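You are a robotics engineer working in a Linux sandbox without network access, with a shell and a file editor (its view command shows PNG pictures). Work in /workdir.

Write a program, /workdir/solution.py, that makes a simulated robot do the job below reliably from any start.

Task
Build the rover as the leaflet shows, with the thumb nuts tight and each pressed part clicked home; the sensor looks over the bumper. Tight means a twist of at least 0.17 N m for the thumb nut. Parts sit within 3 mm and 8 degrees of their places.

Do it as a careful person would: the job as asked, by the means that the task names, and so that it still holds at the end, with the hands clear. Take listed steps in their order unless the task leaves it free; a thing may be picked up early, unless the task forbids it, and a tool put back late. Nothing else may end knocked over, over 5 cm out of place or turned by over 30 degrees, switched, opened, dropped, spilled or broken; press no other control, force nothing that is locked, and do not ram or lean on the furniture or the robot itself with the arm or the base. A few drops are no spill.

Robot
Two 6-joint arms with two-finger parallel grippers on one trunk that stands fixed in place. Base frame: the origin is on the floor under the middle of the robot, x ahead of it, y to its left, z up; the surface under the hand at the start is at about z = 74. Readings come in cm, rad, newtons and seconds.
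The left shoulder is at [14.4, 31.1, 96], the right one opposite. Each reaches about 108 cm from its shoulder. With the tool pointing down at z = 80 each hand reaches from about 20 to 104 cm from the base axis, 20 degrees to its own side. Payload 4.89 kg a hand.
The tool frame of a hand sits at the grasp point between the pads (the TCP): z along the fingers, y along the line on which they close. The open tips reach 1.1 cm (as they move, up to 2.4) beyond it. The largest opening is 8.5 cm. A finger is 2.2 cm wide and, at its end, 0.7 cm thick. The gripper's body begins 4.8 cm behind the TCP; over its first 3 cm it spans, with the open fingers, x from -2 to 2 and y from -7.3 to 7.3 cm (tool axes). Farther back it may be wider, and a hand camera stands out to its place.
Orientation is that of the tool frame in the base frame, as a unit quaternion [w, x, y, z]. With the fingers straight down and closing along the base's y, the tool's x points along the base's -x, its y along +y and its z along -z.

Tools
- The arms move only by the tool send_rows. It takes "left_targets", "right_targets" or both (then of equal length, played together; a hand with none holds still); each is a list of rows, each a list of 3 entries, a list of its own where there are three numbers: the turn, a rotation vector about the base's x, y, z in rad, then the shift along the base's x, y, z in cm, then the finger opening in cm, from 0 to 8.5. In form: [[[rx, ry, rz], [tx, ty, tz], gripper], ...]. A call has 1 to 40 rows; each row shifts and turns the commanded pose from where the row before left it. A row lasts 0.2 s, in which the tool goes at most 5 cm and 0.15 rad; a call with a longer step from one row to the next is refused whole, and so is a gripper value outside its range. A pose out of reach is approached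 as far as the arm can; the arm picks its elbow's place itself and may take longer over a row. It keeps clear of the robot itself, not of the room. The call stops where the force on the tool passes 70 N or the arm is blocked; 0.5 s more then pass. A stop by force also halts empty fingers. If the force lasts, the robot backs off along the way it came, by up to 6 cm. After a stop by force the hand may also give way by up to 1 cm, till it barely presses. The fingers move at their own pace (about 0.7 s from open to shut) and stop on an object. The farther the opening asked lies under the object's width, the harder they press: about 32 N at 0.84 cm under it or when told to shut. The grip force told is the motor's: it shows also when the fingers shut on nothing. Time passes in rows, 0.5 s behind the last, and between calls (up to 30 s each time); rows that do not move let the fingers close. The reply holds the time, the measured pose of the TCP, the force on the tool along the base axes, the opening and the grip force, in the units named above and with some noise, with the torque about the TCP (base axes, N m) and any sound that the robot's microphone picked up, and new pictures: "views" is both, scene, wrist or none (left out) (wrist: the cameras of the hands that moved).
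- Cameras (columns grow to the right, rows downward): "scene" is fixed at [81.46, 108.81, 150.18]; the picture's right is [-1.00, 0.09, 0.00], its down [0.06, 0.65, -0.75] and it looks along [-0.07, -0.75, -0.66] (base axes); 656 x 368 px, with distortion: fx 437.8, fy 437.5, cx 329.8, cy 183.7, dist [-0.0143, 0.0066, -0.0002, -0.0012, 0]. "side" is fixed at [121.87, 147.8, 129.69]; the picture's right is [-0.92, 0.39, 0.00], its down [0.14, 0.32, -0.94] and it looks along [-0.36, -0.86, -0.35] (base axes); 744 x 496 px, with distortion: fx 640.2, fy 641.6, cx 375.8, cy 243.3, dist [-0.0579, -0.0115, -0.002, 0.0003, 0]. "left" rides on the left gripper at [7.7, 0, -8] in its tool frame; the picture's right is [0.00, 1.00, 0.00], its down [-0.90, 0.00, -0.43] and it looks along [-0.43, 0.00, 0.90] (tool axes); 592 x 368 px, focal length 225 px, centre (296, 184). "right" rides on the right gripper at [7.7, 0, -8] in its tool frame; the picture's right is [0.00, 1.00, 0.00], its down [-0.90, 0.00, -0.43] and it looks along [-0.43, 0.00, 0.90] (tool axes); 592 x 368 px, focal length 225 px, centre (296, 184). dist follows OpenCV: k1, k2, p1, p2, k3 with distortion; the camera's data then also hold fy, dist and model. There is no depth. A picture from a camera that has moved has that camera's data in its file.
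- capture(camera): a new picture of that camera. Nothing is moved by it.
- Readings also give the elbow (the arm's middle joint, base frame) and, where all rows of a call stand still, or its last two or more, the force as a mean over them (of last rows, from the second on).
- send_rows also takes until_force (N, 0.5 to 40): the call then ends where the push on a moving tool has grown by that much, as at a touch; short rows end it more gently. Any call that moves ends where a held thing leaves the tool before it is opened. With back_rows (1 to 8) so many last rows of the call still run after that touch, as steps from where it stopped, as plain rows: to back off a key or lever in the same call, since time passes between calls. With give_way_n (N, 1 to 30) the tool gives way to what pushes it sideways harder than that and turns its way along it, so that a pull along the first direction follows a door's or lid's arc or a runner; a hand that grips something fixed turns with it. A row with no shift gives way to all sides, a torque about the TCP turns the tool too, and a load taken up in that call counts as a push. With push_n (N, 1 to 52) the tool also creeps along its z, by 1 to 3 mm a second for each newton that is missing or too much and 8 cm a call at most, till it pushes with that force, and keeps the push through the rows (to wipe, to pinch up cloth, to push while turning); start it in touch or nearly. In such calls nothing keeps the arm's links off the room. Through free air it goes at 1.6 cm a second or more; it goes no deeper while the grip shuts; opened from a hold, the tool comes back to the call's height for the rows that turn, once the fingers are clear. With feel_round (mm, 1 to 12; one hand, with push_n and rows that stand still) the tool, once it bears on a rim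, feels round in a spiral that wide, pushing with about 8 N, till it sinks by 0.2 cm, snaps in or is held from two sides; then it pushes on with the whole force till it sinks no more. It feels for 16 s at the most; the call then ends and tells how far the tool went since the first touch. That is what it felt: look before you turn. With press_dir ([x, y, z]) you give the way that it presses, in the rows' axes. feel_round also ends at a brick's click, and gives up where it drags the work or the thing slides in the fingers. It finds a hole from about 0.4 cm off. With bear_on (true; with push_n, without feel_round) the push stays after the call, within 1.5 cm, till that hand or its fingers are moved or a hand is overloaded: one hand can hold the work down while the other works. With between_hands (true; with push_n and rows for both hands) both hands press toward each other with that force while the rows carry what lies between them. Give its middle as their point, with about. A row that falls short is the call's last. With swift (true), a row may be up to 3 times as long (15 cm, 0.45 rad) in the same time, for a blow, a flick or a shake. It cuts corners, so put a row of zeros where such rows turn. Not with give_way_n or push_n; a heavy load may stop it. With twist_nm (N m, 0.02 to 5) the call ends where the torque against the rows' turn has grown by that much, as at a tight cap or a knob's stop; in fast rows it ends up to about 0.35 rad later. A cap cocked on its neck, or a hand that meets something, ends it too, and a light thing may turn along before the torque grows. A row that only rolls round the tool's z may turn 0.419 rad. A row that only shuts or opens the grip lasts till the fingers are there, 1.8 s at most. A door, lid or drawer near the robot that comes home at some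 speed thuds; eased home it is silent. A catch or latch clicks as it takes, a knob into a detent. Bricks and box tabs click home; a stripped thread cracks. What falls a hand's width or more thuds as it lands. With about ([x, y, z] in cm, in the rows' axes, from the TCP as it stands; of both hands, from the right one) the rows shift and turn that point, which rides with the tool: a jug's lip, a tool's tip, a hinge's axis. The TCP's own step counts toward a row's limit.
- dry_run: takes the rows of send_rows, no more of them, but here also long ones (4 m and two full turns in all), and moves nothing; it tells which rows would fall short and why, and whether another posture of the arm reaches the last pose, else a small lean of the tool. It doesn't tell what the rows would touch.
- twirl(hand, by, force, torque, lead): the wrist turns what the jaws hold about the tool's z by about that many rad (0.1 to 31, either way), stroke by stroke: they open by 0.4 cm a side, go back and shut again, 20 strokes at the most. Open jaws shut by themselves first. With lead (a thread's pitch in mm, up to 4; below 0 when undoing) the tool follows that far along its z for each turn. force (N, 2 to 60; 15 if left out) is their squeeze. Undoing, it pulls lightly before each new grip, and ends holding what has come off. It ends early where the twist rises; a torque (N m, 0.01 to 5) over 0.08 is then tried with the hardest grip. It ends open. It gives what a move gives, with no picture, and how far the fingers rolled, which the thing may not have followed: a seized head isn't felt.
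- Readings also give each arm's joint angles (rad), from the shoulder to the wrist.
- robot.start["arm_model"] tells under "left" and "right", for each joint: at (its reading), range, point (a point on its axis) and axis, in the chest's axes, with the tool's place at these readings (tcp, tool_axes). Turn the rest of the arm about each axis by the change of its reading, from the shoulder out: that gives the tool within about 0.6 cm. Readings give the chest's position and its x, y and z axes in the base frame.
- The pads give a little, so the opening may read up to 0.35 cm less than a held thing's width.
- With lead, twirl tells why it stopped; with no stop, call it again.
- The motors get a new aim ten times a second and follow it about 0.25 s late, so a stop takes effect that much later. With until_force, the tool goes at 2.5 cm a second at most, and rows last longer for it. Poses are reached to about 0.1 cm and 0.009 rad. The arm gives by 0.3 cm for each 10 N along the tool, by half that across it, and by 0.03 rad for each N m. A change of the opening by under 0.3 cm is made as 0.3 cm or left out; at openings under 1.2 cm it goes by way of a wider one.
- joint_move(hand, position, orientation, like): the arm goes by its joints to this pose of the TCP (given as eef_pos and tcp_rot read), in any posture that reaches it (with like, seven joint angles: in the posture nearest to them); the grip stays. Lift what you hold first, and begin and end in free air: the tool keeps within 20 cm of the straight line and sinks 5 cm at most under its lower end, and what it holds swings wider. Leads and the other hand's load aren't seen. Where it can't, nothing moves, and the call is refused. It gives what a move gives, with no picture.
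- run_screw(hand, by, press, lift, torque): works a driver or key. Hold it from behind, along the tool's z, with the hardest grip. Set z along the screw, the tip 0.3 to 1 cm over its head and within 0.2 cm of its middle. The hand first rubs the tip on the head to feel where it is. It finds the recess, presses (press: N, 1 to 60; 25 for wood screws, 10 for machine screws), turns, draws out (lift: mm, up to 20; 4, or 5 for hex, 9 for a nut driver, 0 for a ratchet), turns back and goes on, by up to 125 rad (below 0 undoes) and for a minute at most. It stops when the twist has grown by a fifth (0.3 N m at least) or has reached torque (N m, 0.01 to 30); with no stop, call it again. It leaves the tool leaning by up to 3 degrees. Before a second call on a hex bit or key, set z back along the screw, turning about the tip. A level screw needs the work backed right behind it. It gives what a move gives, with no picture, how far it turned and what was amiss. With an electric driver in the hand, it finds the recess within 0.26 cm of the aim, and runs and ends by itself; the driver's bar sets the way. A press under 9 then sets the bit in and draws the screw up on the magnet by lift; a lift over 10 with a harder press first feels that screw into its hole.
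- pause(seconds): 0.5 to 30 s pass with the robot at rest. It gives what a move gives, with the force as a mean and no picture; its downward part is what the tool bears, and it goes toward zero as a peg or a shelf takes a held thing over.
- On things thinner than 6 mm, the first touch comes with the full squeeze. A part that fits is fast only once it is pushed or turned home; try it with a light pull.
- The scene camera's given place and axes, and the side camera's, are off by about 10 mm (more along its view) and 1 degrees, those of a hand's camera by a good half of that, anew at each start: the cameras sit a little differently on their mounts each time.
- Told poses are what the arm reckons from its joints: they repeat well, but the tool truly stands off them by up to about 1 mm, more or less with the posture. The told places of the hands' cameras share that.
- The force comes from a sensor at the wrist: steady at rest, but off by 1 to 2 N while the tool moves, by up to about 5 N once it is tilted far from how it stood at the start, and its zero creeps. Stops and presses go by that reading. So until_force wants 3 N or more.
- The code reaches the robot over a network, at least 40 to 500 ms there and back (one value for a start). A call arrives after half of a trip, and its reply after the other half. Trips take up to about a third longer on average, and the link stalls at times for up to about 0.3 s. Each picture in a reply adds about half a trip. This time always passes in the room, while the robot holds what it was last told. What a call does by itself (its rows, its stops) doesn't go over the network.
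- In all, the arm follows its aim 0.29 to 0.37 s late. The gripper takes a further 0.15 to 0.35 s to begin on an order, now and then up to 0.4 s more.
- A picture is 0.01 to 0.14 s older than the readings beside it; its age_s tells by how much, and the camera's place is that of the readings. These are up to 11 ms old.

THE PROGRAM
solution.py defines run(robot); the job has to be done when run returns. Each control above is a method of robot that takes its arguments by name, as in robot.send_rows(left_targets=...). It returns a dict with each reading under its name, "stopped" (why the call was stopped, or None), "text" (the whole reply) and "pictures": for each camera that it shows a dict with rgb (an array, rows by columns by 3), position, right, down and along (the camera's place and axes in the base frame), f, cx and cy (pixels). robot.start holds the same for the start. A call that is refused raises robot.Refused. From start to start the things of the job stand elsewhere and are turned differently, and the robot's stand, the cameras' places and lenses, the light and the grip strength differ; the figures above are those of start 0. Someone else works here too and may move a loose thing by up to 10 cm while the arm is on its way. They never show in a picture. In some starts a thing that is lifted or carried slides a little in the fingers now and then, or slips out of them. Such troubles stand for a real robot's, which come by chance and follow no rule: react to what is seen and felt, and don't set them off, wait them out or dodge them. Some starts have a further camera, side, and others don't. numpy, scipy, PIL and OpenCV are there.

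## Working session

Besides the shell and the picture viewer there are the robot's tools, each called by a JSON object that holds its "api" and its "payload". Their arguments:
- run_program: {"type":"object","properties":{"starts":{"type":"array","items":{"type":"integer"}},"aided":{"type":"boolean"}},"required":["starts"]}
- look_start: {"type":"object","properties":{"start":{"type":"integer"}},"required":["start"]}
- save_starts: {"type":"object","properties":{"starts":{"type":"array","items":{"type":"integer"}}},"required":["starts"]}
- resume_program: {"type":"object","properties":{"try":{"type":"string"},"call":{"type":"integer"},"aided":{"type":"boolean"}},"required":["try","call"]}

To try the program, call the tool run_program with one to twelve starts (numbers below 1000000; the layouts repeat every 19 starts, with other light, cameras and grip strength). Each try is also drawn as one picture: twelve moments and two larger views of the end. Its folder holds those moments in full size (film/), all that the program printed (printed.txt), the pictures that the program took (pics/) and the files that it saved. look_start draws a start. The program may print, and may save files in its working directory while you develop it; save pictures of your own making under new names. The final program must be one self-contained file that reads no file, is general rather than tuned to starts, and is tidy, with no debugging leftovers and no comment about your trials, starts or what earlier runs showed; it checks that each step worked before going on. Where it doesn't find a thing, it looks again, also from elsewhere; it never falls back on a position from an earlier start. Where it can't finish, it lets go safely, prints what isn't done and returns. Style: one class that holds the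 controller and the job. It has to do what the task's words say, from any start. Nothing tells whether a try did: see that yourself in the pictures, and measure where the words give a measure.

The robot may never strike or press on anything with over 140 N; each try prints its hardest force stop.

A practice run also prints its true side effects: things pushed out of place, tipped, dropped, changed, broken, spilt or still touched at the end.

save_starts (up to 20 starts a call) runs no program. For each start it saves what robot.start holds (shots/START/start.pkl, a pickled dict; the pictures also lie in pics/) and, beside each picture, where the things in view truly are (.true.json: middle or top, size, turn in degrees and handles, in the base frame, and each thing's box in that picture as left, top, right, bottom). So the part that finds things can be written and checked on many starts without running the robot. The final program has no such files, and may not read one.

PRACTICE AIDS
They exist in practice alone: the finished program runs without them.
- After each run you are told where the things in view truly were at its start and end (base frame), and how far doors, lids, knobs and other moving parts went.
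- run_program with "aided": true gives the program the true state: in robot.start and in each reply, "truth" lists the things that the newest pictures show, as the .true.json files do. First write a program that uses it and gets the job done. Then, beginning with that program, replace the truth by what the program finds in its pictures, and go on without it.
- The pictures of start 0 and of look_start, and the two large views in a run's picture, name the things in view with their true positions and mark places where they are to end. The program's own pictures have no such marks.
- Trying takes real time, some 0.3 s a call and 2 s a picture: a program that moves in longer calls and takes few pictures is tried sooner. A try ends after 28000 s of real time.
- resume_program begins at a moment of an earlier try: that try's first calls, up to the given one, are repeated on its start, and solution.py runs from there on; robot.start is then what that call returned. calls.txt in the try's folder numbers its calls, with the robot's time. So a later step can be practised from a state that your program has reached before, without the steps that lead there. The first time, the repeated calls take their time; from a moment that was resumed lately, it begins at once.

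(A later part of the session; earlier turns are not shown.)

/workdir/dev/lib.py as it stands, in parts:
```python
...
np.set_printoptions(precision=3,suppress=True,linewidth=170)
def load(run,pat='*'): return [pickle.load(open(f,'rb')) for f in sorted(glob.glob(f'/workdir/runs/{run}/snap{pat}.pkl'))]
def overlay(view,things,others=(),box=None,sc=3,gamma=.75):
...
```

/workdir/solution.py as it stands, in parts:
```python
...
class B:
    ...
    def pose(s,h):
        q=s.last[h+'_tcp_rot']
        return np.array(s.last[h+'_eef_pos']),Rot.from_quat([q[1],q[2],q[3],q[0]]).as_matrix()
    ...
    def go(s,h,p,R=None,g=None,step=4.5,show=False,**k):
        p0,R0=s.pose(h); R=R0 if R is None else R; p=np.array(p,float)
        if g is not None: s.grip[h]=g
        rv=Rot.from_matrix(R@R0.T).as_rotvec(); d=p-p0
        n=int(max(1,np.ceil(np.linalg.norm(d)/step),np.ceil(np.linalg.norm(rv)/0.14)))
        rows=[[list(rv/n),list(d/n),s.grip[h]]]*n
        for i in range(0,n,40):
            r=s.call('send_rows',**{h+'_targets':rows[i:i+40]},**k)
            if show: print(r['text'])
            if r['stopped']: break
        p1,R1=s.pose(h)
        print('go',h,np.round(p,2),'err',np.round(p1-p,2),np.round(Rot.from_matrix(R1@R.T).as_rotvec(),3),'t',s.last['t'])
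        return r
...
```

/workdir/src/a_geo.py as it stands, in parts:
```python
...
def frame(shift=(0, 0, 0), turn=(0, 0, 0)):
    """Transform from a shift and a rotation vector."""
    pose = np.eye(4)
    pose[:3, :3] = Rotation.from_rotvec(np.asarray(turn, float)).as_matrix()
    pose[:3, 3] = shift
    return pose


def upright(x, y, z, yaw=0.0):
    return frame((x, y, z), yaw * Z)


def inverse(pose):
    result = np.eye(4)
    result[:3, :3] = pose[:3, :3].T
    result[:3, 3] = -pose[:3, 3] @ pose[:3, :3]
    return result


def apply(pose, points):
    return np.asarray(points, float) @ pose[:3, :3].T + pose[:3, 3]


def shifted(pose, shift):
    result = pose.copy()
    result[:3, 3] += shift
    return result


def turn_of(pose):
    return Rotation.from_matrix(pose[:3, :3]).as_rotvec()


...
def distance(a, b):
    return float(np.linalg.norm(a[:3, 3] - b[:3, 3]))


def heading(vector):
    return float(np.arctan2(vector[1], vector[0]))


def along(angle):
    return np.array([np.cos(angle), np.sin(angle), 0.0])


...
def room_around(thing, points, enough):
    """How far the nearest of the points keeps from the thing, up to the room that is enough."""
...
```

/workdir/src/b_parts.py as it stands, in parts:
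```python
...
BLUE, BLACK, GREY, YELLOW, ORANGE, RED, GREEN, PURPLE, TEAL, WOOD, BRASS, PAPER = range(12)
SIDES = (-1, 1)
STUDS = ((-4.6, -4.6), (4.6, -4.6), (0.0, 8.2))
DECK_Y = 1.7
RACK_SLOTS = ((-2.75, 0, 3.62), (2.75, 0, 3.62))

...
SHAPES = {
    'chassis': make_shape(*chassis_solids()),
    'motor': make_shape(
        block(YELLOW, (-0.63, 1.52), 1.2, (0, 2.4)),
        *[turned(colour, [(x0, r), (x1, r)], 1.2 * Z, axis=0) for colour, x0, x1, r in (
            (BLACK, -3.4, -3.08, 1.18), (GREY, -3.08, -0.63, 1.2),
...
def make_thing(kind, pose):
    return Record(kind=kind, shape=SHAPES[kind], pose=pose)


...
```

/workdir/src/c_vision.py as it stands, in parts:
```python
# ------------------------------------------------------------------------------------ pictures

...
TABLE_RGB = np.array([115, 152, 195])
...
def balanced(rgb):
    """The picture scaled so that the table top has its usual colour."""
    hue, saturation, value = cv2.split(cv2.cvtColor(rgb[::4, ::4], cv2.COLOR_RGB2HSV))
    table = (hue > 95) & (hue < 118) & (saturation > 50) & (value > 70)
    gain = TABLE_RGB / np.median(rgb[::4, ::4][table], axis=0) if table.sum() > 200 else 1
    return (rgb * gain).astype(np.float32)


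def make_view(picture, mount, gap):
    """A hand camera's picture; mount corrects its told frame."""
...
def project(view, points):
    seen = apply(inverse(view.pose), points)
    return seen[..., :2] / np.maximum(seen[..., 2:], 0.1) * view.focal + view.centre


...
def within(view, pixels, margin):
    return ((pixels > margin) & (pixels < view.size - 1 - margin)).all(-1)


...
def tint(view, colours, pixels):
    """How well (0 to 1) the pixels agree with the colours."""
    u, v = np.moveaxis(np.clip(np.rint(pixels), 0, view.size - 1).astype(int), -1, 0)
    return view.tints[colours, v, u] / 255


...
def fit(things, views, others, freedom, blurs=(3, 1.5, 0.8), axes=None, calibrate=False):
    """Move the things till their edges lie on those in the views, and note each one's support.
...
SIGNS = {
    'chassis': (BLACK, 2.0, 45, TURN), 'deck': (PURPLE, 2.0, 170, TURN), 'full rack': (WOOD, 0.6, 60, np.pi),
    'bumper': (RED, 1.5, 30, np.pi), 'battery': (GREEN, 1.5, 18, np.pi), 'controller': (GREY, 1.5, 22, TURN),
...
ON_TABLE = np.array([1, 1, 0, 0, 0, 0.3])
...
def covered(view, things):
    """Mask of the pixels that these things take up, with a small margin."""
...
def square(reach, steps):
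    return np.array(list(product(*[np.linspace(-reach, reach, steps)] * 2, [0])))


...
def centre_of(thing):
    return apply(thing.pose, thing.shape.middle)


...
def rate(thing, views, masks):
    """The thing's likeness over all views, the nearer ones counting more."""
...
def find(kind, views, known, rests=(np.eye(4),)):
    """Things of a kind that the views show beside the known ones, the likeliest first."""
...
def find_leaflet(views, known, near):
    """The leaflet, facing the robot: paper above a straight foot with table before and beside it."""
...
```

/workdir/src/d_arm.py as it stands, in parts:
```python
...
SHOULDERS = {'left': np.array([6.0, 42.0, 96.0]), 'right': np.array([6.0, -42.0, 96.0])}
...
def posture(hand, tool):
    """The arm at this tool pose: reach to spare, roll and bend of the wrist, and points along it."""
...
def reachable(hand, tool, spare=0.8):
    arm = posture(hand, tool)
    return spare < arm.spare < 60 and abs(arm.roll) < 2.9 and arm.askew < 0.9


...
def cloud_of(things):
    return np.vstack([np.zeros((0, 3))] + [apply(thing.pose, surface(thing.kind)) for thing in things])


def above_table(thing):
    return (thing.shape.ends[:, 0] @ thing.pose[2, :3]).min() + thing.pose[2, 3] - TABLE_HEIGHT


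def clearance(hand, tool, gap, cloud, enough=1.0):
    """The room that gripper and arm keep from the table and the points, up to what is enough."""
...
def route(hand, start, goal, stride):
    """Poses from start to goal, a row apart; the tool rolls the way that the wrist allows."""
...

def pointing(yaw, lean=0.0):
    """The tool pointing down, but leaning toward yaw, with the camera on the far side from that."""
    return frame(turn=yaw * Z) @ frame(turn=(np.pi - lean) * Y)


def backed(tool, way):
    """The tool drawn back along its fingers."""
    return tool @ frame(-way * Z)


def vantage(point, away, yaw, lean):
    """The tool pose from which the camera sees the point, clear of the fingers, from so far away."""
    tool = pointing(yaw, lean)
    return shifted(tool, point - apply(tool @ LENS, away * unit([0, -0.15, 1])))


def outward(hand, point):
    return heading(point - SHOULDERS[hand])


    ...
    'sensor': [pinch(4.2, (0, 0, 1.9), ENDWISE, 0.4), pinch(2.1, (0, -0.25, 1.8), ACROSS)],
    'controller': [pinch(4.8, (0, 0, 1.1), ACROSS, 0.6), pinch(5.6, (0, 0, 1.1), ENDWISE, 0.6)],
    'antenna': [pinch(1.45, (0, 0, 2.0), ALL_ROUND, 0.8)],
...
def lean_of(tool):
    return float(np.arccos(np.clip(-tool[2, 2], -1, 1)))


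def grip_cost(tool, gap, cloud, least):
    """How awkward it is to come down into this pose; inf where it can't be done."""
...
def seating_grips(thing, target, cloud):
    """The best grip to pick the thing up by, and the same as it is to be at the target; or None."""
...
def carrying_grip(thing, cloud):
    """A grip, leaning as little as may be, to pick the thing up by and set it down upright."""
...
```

```bash
cd /workdir && cat > src/f_job.py <<'E'
# ------------------------------------------------------------------------------------ the job

def step(kind, base, place, entry, press=0):
    """A part's place on its base, the height at which it is still free, and the push that it needs."""
    return Record(kind=kind, base=base, place=place, entry=entry, press=press, part=None)


def leaflet_steps():
    return [
        *[step('motor', 'chassis', upright(3.975 * s, 0, 1.65, np.pi * (s < 0)), 1.3) for s in SIDES],
        *[step('clip', 'chassis', upright(4.5 * s, 0, 1.5), 1.3, 30) for s in SIDES],
        *[step('wheel', 'chassis', upright(7.15 * s, 0, 2.85, np.pi * (s < 0)), 1.2) for s in SIDES[::-1]],
        step('bumper', 'chassis', upright(0, -7.5, 1.5), 1.2, 30),
        step('battery', 'chassis', upright(0, 4.71, 1.5), 0.8, 30),
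        *[step('spacer', 'chassis', upright(x, y, 1.5), 5.45) for x, y in STUDS],
        step('deck', 'chassis', upright(0, DECK_Y, 5.1), 1.85),
        *[step('nut', 'deck', upright(x, y - DECK_Y, 0.4), 1.45) for x, y in STUDS],
        step('sensor', 'deck', upright(0, -6.5, 0.4), 0.85, 30),
        step('controller', 'deck', upright(0, 0.3, 0.4), 1.1, 30),
        step('beacon', 'deck', upright(-4.2, 5.7, 0.4), 0.95, 30),
        step('antenna', 'deck', upright(4.2, 5.7, 0.4), 0.95, 30)]


KIT = {'deck': 1, 'full rack': 1, 'bumper': 1, 'battery': 1, 'controller': 1, 'sensor': 1, 'motor': 2,
       'beacon': 1, 'clip': 2, 'antenna': 1, 'nut': 3, 'spacer': 3}
# Reach and bearing of the left hand for views of the whole table, as seen from its shoulder.
OVERVIEWS = ((74, 0.0), (57, -0.5), (78, -0.3), (62, 0.25), (52, -0.85), (42, -0.3))
LIKELY = 0.48
IN_HAND = np.array([0.3, 0.05, 0.3, 0.01, 0.1, 0.01])


class RoverBuilder:
    """Moves the arms, keeps track of the things on the table, and works through the leaflet."""

    def __init__(self, robot):
        self.robot = robot
        self.readings = dict(robot.start)
        self.aim = {hand: self.tool(hand) for hand in SHOULDERS}
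        self.opening = {hand: min(self.gap(hand), 8.5) for hand in SHOULDERS}
        self.mount = np.eye(4)
        self.things = []
        self.rover = []
        self.overviews = []
        self.held = None
        self.clicks = 0
        self.steps = leaflet_steps()

    # -------------------------------------------------------------------------------- moving

    def call(self, control, **arguments):
        reply = getattr(self.robot, control)(**arguments)
        self.readings.update(reply)
        self.clicks += 'click' in reply['text']
        return reply

    def tool(self, hand='left'):
        w, x, y, z = self.readings[f'{hand}_tcp_rot']
        return frame(self.readings[f'{hand}_eef_pos'], Rotation.from_quat([x, y, z, w]).as_rotvec())

    def gap(self, hand='left'):
        return self.readings[f'{hand}_finger_gap']

    def move(self, goal, hand='left', stride=4.5, **options):
        """Go straight to the goal; gives the reason if the arm stopped on the way."""
        poses = [self.aim[hand]] + route(hand, self.aim[hand], goal, stride)
        rows = [[turn_of(b @ inverse(a)).tolist(), (b - a)[:3, 3].tolist(), float(self.opening[hand])]
                for a, b in zip(poses, poses[1:])]
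        for first in range(0, len(rows), 40):
            stopped = self.call('send_rows', **{f'{hand}_targets': rows[first:first + 40]}, **options)['stopped']
            if stopped:
                self.aim[hand] = self.tool(hand)
                return stopped
        self.aim[hand] = goal
        return None

    def go(self, goal, hand='left', stride=4.5, **options):
        """A move that has to get through."""
        stopped = self.move(goal, hand, stride, **options)
        if stopped:
            raise RuntimeError(f'the {hand} hand was stopped: {stopped}')
        reached = self.tool(hand)
        if distance(reached, goal) > 0.15:
            self.aim[hand] = reached

    def set_fingers(self, opening, hand='left'):
        self.opening[hand] = opening
        self.move(self.aim[hand], hand)

    def obstacles(self, *but):
        return cloud_of([thing for thing in self.things if not any(thing is other for other in (self.held, *but))])

    def room(self, tool, cloud, hand='left', enough=1.2):
        """The room that the hand and its load would have at this pose."""
        room = clearance(hand, tool, max(self.gap(hand), self.opening[hand]), cloud, enough)
        if self.held and hand == 'left':
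            load = Record(shape=self.held.shape, pose=tool @ self.held.in_hand)
            room = min(room, room_around(load, cloud, enough), above_table(load))
        return room

    def way_to(self, goal, hand='left'):
        """Corners of a free way to the goal, or None."""
        start, cloud = self.aim[hand], self.obstacles()
        least = min(self.room(end, cloud, hand) for end in (start, goal)) - 0.1
        for height, spare in ((0, 0), (85, 2), (89, 3), (95, 5), (95, 15), (105, 12), (108, 25)):
            corners = [drawn_in(hand, shifted(end, max(height - end[2, 3], 0) * Z), spare)
                       for end in (start, goal) if height] + [goal]
            poses = [pose for a, b in zip([start] + corners, corners) for pose in route(hand, a, b, 1.5)]
            if all(reachable(hand, pose, 0.1) and self.room(pose, cloud, hand) > least for pose in poses):
                return corners
        return None

    def travel(self, goal, hand='left'):
        corners = self.way_to(goal, hand)
        if corners is None:
            raise RuntimeError(f'the {hand} hand has no free way')
        for corner in corners:
            if not np.allclose(corner, self.aim[hand], atol=0.01):
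                self.go(corner, hand)

    # -------------------------------------------------------------------------------- looking

    def look(self):
        picture = self.call('capture', camera='left')['pictures']['left']
        view = make_view(picture, self.mount, self.gap())
        if self.held:
            self.held.pose = view.tool @ self.held.in_hand
        return view

    def look_at(self, point, away, turn=0.0, lean=0.0):
        """A view of the point from the first free place near the wanted one, or None."""
        cloud = self.obstacles()
        for farther, more, aside in product((0, 4, 10), (0, 0.3, 0.6), (0, -0.4, 0.4)):
            tool = vantage(point, away + farther, outward('left', point) + turn + aside, lean + more)
            if reachable('left', tool) and self.room(tool, cloud, enough=2.5) > 2 and self.way_to(tool):
                self.travel(tool)
                return self.look()
        return None

    def overview(self, reach, bearing):
        self.travel(shifted(pointing(bearing - 0.4), SHOULDERS['left'] + reach * along(bearing) + 11 * Z))
        return self.look()

    def all_of(self, kind):
        return [thing for thing in self.things if thing.kind == kind]

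    def calibrate(self, views, blurs):
        """Fit the place of the camera on the hand together with all things known."""
        fit(self.things, views, self.things, ON_TABLE, blurs, calibrate=True)
        self.mount = inverse(views[0].told) @ views[0].pose

    def take_stock(self, kind, count, views):
        """Find so many things of a kind, taking further views of the table while some are missing."""
        rests = [frame(DECK_RISER * Z)] if kind == 'deck' else [np.eye(4)]
        while True:
            found = [thing for thing in find(kind, views, self.things, rests) if thing.likeness > LIKELY]
            if len(found) >= count:
                self.things += found[:count]
                return
            if len(self.overviews) == len(OVERVIEWS):
                raise RuntimeError(f'no {kind} was found')
            self.overviews.append(self.overview(*OVERVIEWS[len(self.overviews)]))
            views.append(self.overviews[-1])

    def survey(self):
        """Find everything on the table."""
        self.go(shifted(pointing(0.0), SHOULDERS['right'] + [36, 2, 12]), 'right')
        self.set_fingers(8.5)
        self.overviews = [self.overview(*place) for place in OVERVIEWS[:2]]
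        views = list(self.overviews)
        self.take_stock('chassis', 1, views)
        self.rover = self.things[:1]
        centre = apply(self.rover[0].pose, 1.5 * Z)
        self.things.append(find_leaflet(views, self.things, centre))
        for turn, lean in ((-1.6, 0.2), (-0.2, -0.15), (0.3, 0.5), (1.8, 0.2)):
            views += filter(None, [self.look_at(centre, 21, turn, lean)])
        self.calibrate(views, (10, 6, 3, 2))
        for kind, count in KIT.items():
            self.take_stock(kind, count, views)
            if kind == 'bumper':
                self.calibrate(views, (4, 2, 1))
        rack = self.things.pop(self.things.index(*self.all_of('full rack')))
        self.things.append(make_thing('rack', rack.pose))
        self.things += [make_thing('wheel', rack.pose @ frame(slot)) for slot in RACK_SLOTS]
        views += filter(None, [self.look_at(centre_of(rack), 22, turn, 0.3) for turn in (-0.7, 0.5)])
        for wheel in self.all_of('wheel'):
            self.face_cap(wheel, views[-2:])
        self.calibrate(views, (3, 2, 1, 0.8))

    def face_cap(self, wheel, views):
        """Settle which way round a wheel stands."""
        ways = [make_thing('wheel', wheel.pose @ frame(turn=turn * Z)) for turn in (0, np.pi)]
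        others = self.others(wheel)
        fit(ways, views, others, ON_TABLE)
        masks = [covered(view, [view.fingers]) for view in views]
        wheel.pose = max(ways, key=lambda way: rate(way, views, masks)).pose

    def others(self, thing):
        return [other for other in self.things if other is not thing]

    def shows(self, thing, view, freedom=ON_TABLE):
        """Whether the view shows the thing about where it should be; if so, its pose is refined."""
        trial, others = make_thing(thing.kind, thing.pose), self.others(thing)
        fit([trial], [view], others, freedom, (5, 2.5, 1.2, 0.8))
        if trial.support < 0.3:
            return False
        thing.pose = trial.pose
        return True

    def find_again(self, thing, view=None):
        """Search for a part that isn't where it was: in this view, around its last place, then all over."""
        last, others = centre_of(thing), self.others(thing)
        last[2] = TABLE_HEIGHT + 1
        sights = [lambda: view] + [lambda turn=turn: self.look_at(last, 27, turn) for turn in (0, 1.2, -1.2)]
        sights += [lambda place=place: self.overview(*place) for place in OVERVIEWS]
        views = []
        for sight in sights:
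            views += filter(None, [sight()])
            found = find(thing.kind, views[-3:], others, [frame(DECK_RISER * Z)] if thing.kind == 'deck' else [np.eye(4)])
            if found and found[0].likeness > LIKELY:
                thing.pose = found[0].pose
                return
        raise RuntimeError(f'the {thing.kind} was not found again')

    def track_rover(self, views, base):
        """Refit the chassis or the deck, and with it all that is fitted to the rover."""
        before = base.pose
        fit([base], views, self.things, 0.3 * ON_TABLE, (3, 1.5, 0.8))
        for part in self.rover:
            if part is not base:
                part.pose = base.pose @ inverse(before) @ part.pose

    def measure_load(self, view):
        """Refit the held part in the fingers."""
        fit([self.held], [view], self.things, IN_HAND, (5, 2.5, 1.2, 0.8), axes=view.tool)
        self.held.in_hand = inverse(view.tool) @ self.held.pose

    # -------------------------------------------------------------------------------- handling

    def pick(self, part, grip):
        """Take the part up by this grip; False if it has turned out to be elsewhere."""
        planned = part.pose
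        self.opening['left'] = grip.opening
        self.travel(backed(planned @ grip.pose, 4.5))
        view = self.look()
        if not self.shows(part, view):
            self.find_again(part, view)
        if distance(part.pose, planned) > 0.6 or np.linalg.norm(turn_of(inverse(planned) @ part.pose)) > 0.15:
            return False
        tool = part.pose @ grip.pose
        self.go(backed(tool, 3.5))
        self.go(tool, stride=0.5, until_force=8)
        self.set_fingers(max(grip.width - 1.2, 0))
        if abs(self.gap() - grip.width + 0.1) > 0.4:
            raise RuntimeError(f'the fingers missed the {part.kind}')
        self.held, part.in_hand = part, inverse(self.tool()) @ part.pose
        part.in_hand[1, 3] = inverse(grip.pose)[1, 3]
        self.go(shifted(tool, 3 * Z), stride=1.0)
        return True

    def let_go(self, opening):
        """Open the fingers and draw back."""
        part, self.held = self.held, None
        part.pose = self.tool() @ part.in_hand
        self.set_fingers(opening)
        self.go(backed(self.tool(), 4.5), stride=1.5)

    def free_places(self, near):
        """Spots of bare table that the upright hand reaches, the nearest first."""
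        spots = SHOULDERS['left'] * [1, 1, 0] + TABLE_HEIGHT * Z + square(86, 58)
        reach = np.linalg.norm(spots[:, :2] - SHOULDERS['left'][:2], axis=1)
        spots = spots[(reach > 45) & (reach < 86)]
        around = spots[:, None] + square(4.5, 4)
        bare = np.zeros(around.shape[:2], bool)
        for view in self.overviews:
            pixels = project(view, around)
            bare |= within(view, pixels, 0) & (tint(view, BLUE, pixels) > 0.5)
        cloud = self.obstacles()
        spots = [spot for spot in spots[bare.all(1)] if np.linalg.norm((cloud - spot)[:, :2], axis=1).min() > 6]
        return sorted(spots, key=lambda spot: np.linalg.norm(spot - near))

    def set_down_nearer(self, grip, target):
        """Put the held part on the table where it can be taken up straight from above."""
        part, cloud = self.held, self.obstacles()
        if part.kind == 'wheel':
            closing = part.in_hand[1, :3] if grip.width > 3 else np.cross(X, part.in_hand[2, :3])
            closing = closing * np.sign(closing[1])
            part.in_hand = part.in_hand @ frame(turn=np.arctan2(closing[2], closing[1]) * X)
        self.measure_load(self.look())
        height = -part.shape.corners[0, 2]
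        for spot in self.free_places(part.pose[:3, 3])[:12]:
            options = []
            for yaw in np.arange(12) * TURN / 12:
                rest = upright(*spot[:2], TABLE_HEIGHT + height, yaw)
                cost = grip_cost(rest @ inverse(part.in_hand), grip.release, cloud, 0.5)
                options += [(cost, rest)] if cost < np.inf else []
            for _, rest in sorted(options, key=lambda option: option[0]):
                tool = rest @ inverse(part.in_hand)
                if seating_grips(make_thing(part.kind, rest), target, cloud) and self.way_to(shifted(tool, 2 * Z)):
                    self.travel(shifted(tool, 2 * Z))
                    self.measure_load(self.look())
                    tool = rest @ inverse(part.in_hand)
                    self.go(shifted(tool, 0.8 * Z))
                    self.move(shifted(tool, -0.3 * Z), stride=0.1, until_force=3.5)
                    self.let_go(grip.opening)
                    part.pose = rest
                    return
        raise RuntimeError(f'there is no room to set the {part.kind} down')

    def fetch(self, part, target):
        """Get the part into the hand, gripped so that it can go to the target; gives the grip."""
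        for _ in range(6):
            cloud = self.obstacles(part)
            grips = seating_grips(part, target, cloud)
            grip = grips[0] if grips else carrying_grip(part, cloud)
            if grip is None:
                raise RuntimeError(f'the {part.kind} is out of reach')
            if self.pick(part, grip):
                if grips:
                    part.in_hand = part.in_hand @ grip.pose @ inverse(grips[1].pose)
                    return grips[1]
                self.set_down_nearer(grip, target)
        raise RuntimeError(f'the {part.kind} could not be taken up')

    # -------------------------------------------------------------------------------- assembling

    def target(self, step):
        return self.all_of(step.base)[0].pose @ step.place

    def line_up(self, step, offset):
        """Hold the part exactly at this offset from its place; gives the tool pose for the place."""
        part = self.held
        self.travel(shifted(self.target(step) @ inverse(part.in_hand), offset + 1.5 * Z))
        self.go(shifted(self.aim['left'], -1.5 * Z), stride=0.5)
        for _ in range(2):
            view = self.look()
            self.measure_load(view)
            self.track_rover([view], self.all_of(step.base)[0])
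            tool = self.target(step) @ inverse(part.in_hand)
            self.go(shifted(tool, offset), stride=0.5)
        return tool

    def lower_into_place(self, step):
        tool = self.line_up(step, (step.entry + 0.5) * Z)
        self.move(shifted(tool, -0.3 * Z), stride=0.15, until_force=5)
        self.look()
        if step.press:
            self.move(shifted(tool, -1.3 * Z), stride=0.1, until_force=step.press)
            self.look()

    def inspect(self, step):
        part = step.part
        views = [self.look()]
        self.track_rover(views, self.all_of(step.base)[0])
        part.pose = self.target(step)
        fit([part], views, self.things, np.array([0.3, 0.3, 0.3, 0.1, 0.1, 0.1]))
        self.rover.append(part)

    def install(self, step):
        loose = [part for part in self.all_of(step.kind) if not any(part is other for other in self.rover)]
        step.part = part = min(loose, key=lambda part: np.linalg.norm(part.pose[:3, 3] - SHOULDERS['left']))
        grip = self.fetch(part, self.target(step))
        self.lower_into_place(step)
        self.let_go(grip.release)
        self.inspect(step)

    def build(self):
        self.survey()
        for step in self.steps:
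            self.install(step)


def run(robot):
    RoverBuilder(robot).build()
E
python3 - <<'E'
s=open('/workdir/src/d_arm.py').read()
s=s.replace('''def pointing(''','''def drawn_in(hand, tool, spare):
    """The tool moved toward the shoulder till the arm has this much reach to spare."""
    return shifted(tool, min(posture(hand, tool).spare - spare, 0) * along(outward(hand, tool[:3, 3])))


def pointing(''')
open('/workdir/src/d_arm.py','w').write(s)
s=open('/workdir/src/b_parts.py').read()
s=s.replace("DECK_Y = 1.7\n","DECK_Y, DECK_RISER = 1.7, 1.6\n")
open('/workdir/src/b_parts.py','w').write(s)
s=open('/workdir/src/c_vision.py').read()
s=s.replace("    gain = TABLE_RGB / np.median(rgb[::4, ::4][table], axis=0) if table.sum() > 200 else 1\n","    gain = TABLE_RGB / np.median(rgb[::4, ::4][table], axis=0) if table.sum() > 200 else 1\n")
open('/workdir/src/c_vision.py','w').write(s)
s=open('/workdir/src/f_job.py').read()
s=s.replace('''        rack = self.things.pop(self.things.index(*self.all_of('full rack')))
        self.things.append(make_thing('rack', rack.pose))
''','''        rack = self.all_of('full rack')[0]
        rack.kind, rack.shape = 'rack', SHAPES['rack']
''')
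open('/workdir/src/f_job.py','w').write(s)
E
cat > dev/hooks.py <<'E'


# ================================================================ development hooks
import pickle as _pk, time as _time, os as _os, traceback as _tb, glob as _glob
np.set_printoptions(precision=2, suppress=True, linewidth=200)
_LOG = open('log.txt', 'a'); _N = {'call': 0, 'snap': 0}
def log(*a):
    print(*a, file=_LOG, flush=True)
def _p(T): return f'{T[:3,3]} r{np.degrees(turn_of(T)).round(1)}'
_B = RoverBuilder
_SKIP = {'stopped', 'text', 't', 'pictures', 'truth', 'taken', 'chest position', 'chest axes'}
_call0 = _B.call
def _call(self, control, **k):
    r = _call0(self, control, **k); _N['call'] += 1
    if control == 'capture':
        cam = k['camera']; p = dict(r['pictures'][cam]); p['truth'] = r.get('truth')
        p.update(mount=self.mount, gap=self.gap(), things=[(t.kind, t.pose) for t in self.things], held=None if not self.held else ([t is self.held for t in self.things].index(True), self.held.in_hand))
        p['jpg'] = cv2.imencode('.png', p.pop('rgb'))[1]
        _pk.dump(p, open(f"s{_N['call']:04d}.pkl", 'wb')); log(f"  #{_N['call']} look")
    else:
        h = 'right' if 'right_targets' in k or k.get('hand') == 'right' else 'left'
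        extra = {a: b for a, b in r.items() if a not in _SKIP and not a.startswith(('left_', 'right_'))}
        opts = {a: b for a, b in k.items() if not a.endswith('targets')}
        rows = k.get(h + '_targets', [])
        log(f"  #{_N['call']} t{r.get('t')} {control[:5]} {h[0]} n{len(rows)} {np.sum([x[1] for x in rows],0) if rows else ''} {opts or ''} -> {r[h+'_eef_pos']} F{np.array(r[h+'_contact_force']).round(1)} M{np.array(r[h+'_wrist_torque'])} g{r[h+'_finger_gap']}/{r[h+'_grip_force']}", extra or '', 'STOP ' + r['stopped'] if r['stopped'] else '')
    return r
_B.call = _call
def _wrap(name, before=None, after=None):
    f = getattr(_B, name, None)
    if f is None: return
    def g(self, *a, **k):
        m = before(self, *a, **k) if before else None
        r = f(self, *a, **k)
        if after: after(self, m, r, *a, **k)
        return r
    setattr(_B, name, g)
def _moved(self, m, r, goal, hand='left', *a, **k):
    T = self.tool(hand); e = T[:3, 3] - goal[:3, 3]
    log(f'      err {e} {turn_of(T @ inverse(goal)).round(3).tolist()}')
if VERBOSE: _wrap('move', None, _moved)
_wrap('shows', lambda s, t, *a, **k: t.pose, lambda s, m, r, t, *a, **k: log(f' shows {t.kind} {r} d {_p(inverse(m) @ t.pose)}'))
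_wrap('measure_load', lambda s, *a: s.held.in_hand, lambda s, m, r, *a: log(f' load {s.held.kind} sup{s.held.support:.2f} d {(s.held.in_hand - m)[:3,3]} r{np.degrees(turn_of(s.held.in_hand @ inverse(m))).round(1)}'))
_wrap('track_rover', lambda s, v, b: b.pose, lambda s, m, r, v, b: log(f' track {b.kind} sup{b.support:.2f} d {_p(inverse(m) @ b.pose)}'))
_wrap('pick', lambda s, p, g: log(f' pick {p.kind} at {p.pose[:3,3]} w{g.width} lean{np.degrees(lean_of(p.pose @ g.pose)):.0f} spare{posture("left", p.pose @ g.pose).spare:.1f} roll{posture("left", p.pose @ g.pose).roll:.1f}'))
_wrap('find_again', lambda s, t, *a: log(f' FIND AGAIN {t.kind}'), lambda s, m, r, t, *a: log(f' found {t.kind} {_p(t.pose)}'))
_wrap('inspect', None, lambda s, m, r, st, *a: log(f' INSPECT {st.kind} {r} sup{st.part.support:.2f} {_p(inverse(s.target(st)) @ st.part.pose)} clicks {s.clicks}'))
def _surveyed(s, *a):
    log('mount', _p(s.mount))
    for t in s.things: log(f'   {t.kind} {t.pose[:3,3]} {np.degrees(heading(t.pose[:3,0])):.0f} like{getattr(t,"likeness",0):.2f} sup{t.support:.2f}')
_wrap('survey', None, _surveyed)
def _save(s, tag):
    d = {k: v for k, v in vars(s).items() if k not in ('robot', 'readings')}
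    _pk.dump((d, _N['call']), open(f'state_{tag}.pkl', 'wb')); log(f"== {tag} after call {_N['call']} cpu {_time.process_time():.0f}")
_wrap('install', lambda s, st: _save(s, f'{[x is st for x in s.steps].index(True):02d}_{st.kind}'))
def restore(robot, path):
    b = _B(robot); d, n = _pk.load(open(_glob.glob('/workdir/runs/' + path)[0], 'rb')); _N['call'] = n
    steps = b.steps; vars(b).update(d)
    for new, old in zip(steps, b.steps): new.part = old.part
    b.steps = steps
    for t in b.things: t.shape = SHAPES[t.kind]
    return b
E
cat > dev/build.py <<'E'
import sys,glob
# build.py [final | script.py] 
s=''.join(open(f).read() for f in sorted(glob.glob('/workdir/src/[a-z]_*.py')))
if sys.argv[1:]!=['final']:
    s+='\nVERBOSE=%s\n'%('-v' in sys.argv)+open('/workdir/dev/hooks.py').read()
    for f in sys.argv[1:]:
        if f.endswith('.py'): s+='\n'+open(f).read()
open('/workdir/solution.py','w').write(s); compile(s,'s','exec')
E
cat > /tmp/x.py <<'E'
def run(robot):
    b=_B(robot); b.survey()
    for st in b.steps[:4]: b.install(st)
    _save(b,'04_wheel')
E
python3 dev/build.py -v /tmp/x.py
```

```text
(no output)
```

{"api": "run_program", "payload": {"starts": [0]}}

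```text
start 0: the program ran to its end; ended at 179 s after 111 calls; force stops 0; side effects: none; picture: runs/006_start0/film.png
truly, at the start (base frame, cm): rover chassis middle [82.7, 34.1, 77.4], turned -110.0 degrees; gear motor middle [94.0, 44.2, 75.2], turned 45.0 degrees; gear motor middle [100.0, 42.1, 75.2], turned 25.0 degrees; rover battery middle [105.6, 60.3, 75.1], turned -142.0 degrees; spacer middle [70.2, 27.2, 75.8], turned -119.0 degrees; spacer middle [63.1, 30.2, 75.8], turned -102.0 degrees; spacer middle [65.8, 19.4, 75.8], turned -105.0 degrees; rover deck middle [73.5, 9.7, 76.3], turned -152.0 degrees; motor clip middle [93.7, 54.7, 75.5], turned -135.0 degrees; rover wheel middle [112.0, 52.5, 77.6], turned -57.0 degrees; motor clip middle [88.6, 49.9, 75.5], turned -134.0 degrees; rover wheel middle [107.2, 49.8, 77.6], turned -57.0 degrees; bumper middle [84.8, 55.6, 75.1], turned -143.0 degrees; thumb nut middle [50.5, 19.6, 74.6], turned -167.0 degrees; thumb nut middle [52.9, 10.6, 74.6], turned -155.0 degrees; thumb nut middle [44.8, 14.6, 74.6], turned -106.0 degrees
truly, at the end (base frame, cm): rover chassis middle [82.7, 34.0, 77.4], turned -110.0 degrees; gear motor middle [83.8, 37.9, 76.8], turned 9.0 degrees; gear motor middle [80.9, 30.4, 76.8], turned 69.0 degrees; rover battery middle [105.6, 60.3, 75.1], turned -142.0 degrees; spacer middle [70.2, 27.2, 75.8], turned -119.0 degrees; spacer middle [63.1, 30.2, 75.8], turned -102.0 degrees; spacer middle [65.8, 19.4, 75.8], turned -105.0 degrees; rover deck middle [73.5, 9.7, 76.3], turned -152.0 degrees; motor clip middle [80.8, 29.9, 77.0], turned -111.0 degrees; rover wheel middle [112.0, 52.5, 77.6], turned -57.0 degrees; motor clip middle [83.9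, 38.4, 77.0], turned -110.0 degrees; rover wheel middle [107.2, 49.8, 77.6], turned -57.0 degrees; bumper middle [84.8, 55.6, 75.1], turned -143.0 degrees; thumb nut middle [50.5, 19.6, 74.6], turned -167.0 degrees; thumb nut middle [52.9, 10.6, 74.6], turned -155.0 degrees; thumb nut middle [44.8, 14.6, 74.6], turned -106.0 degrees
```

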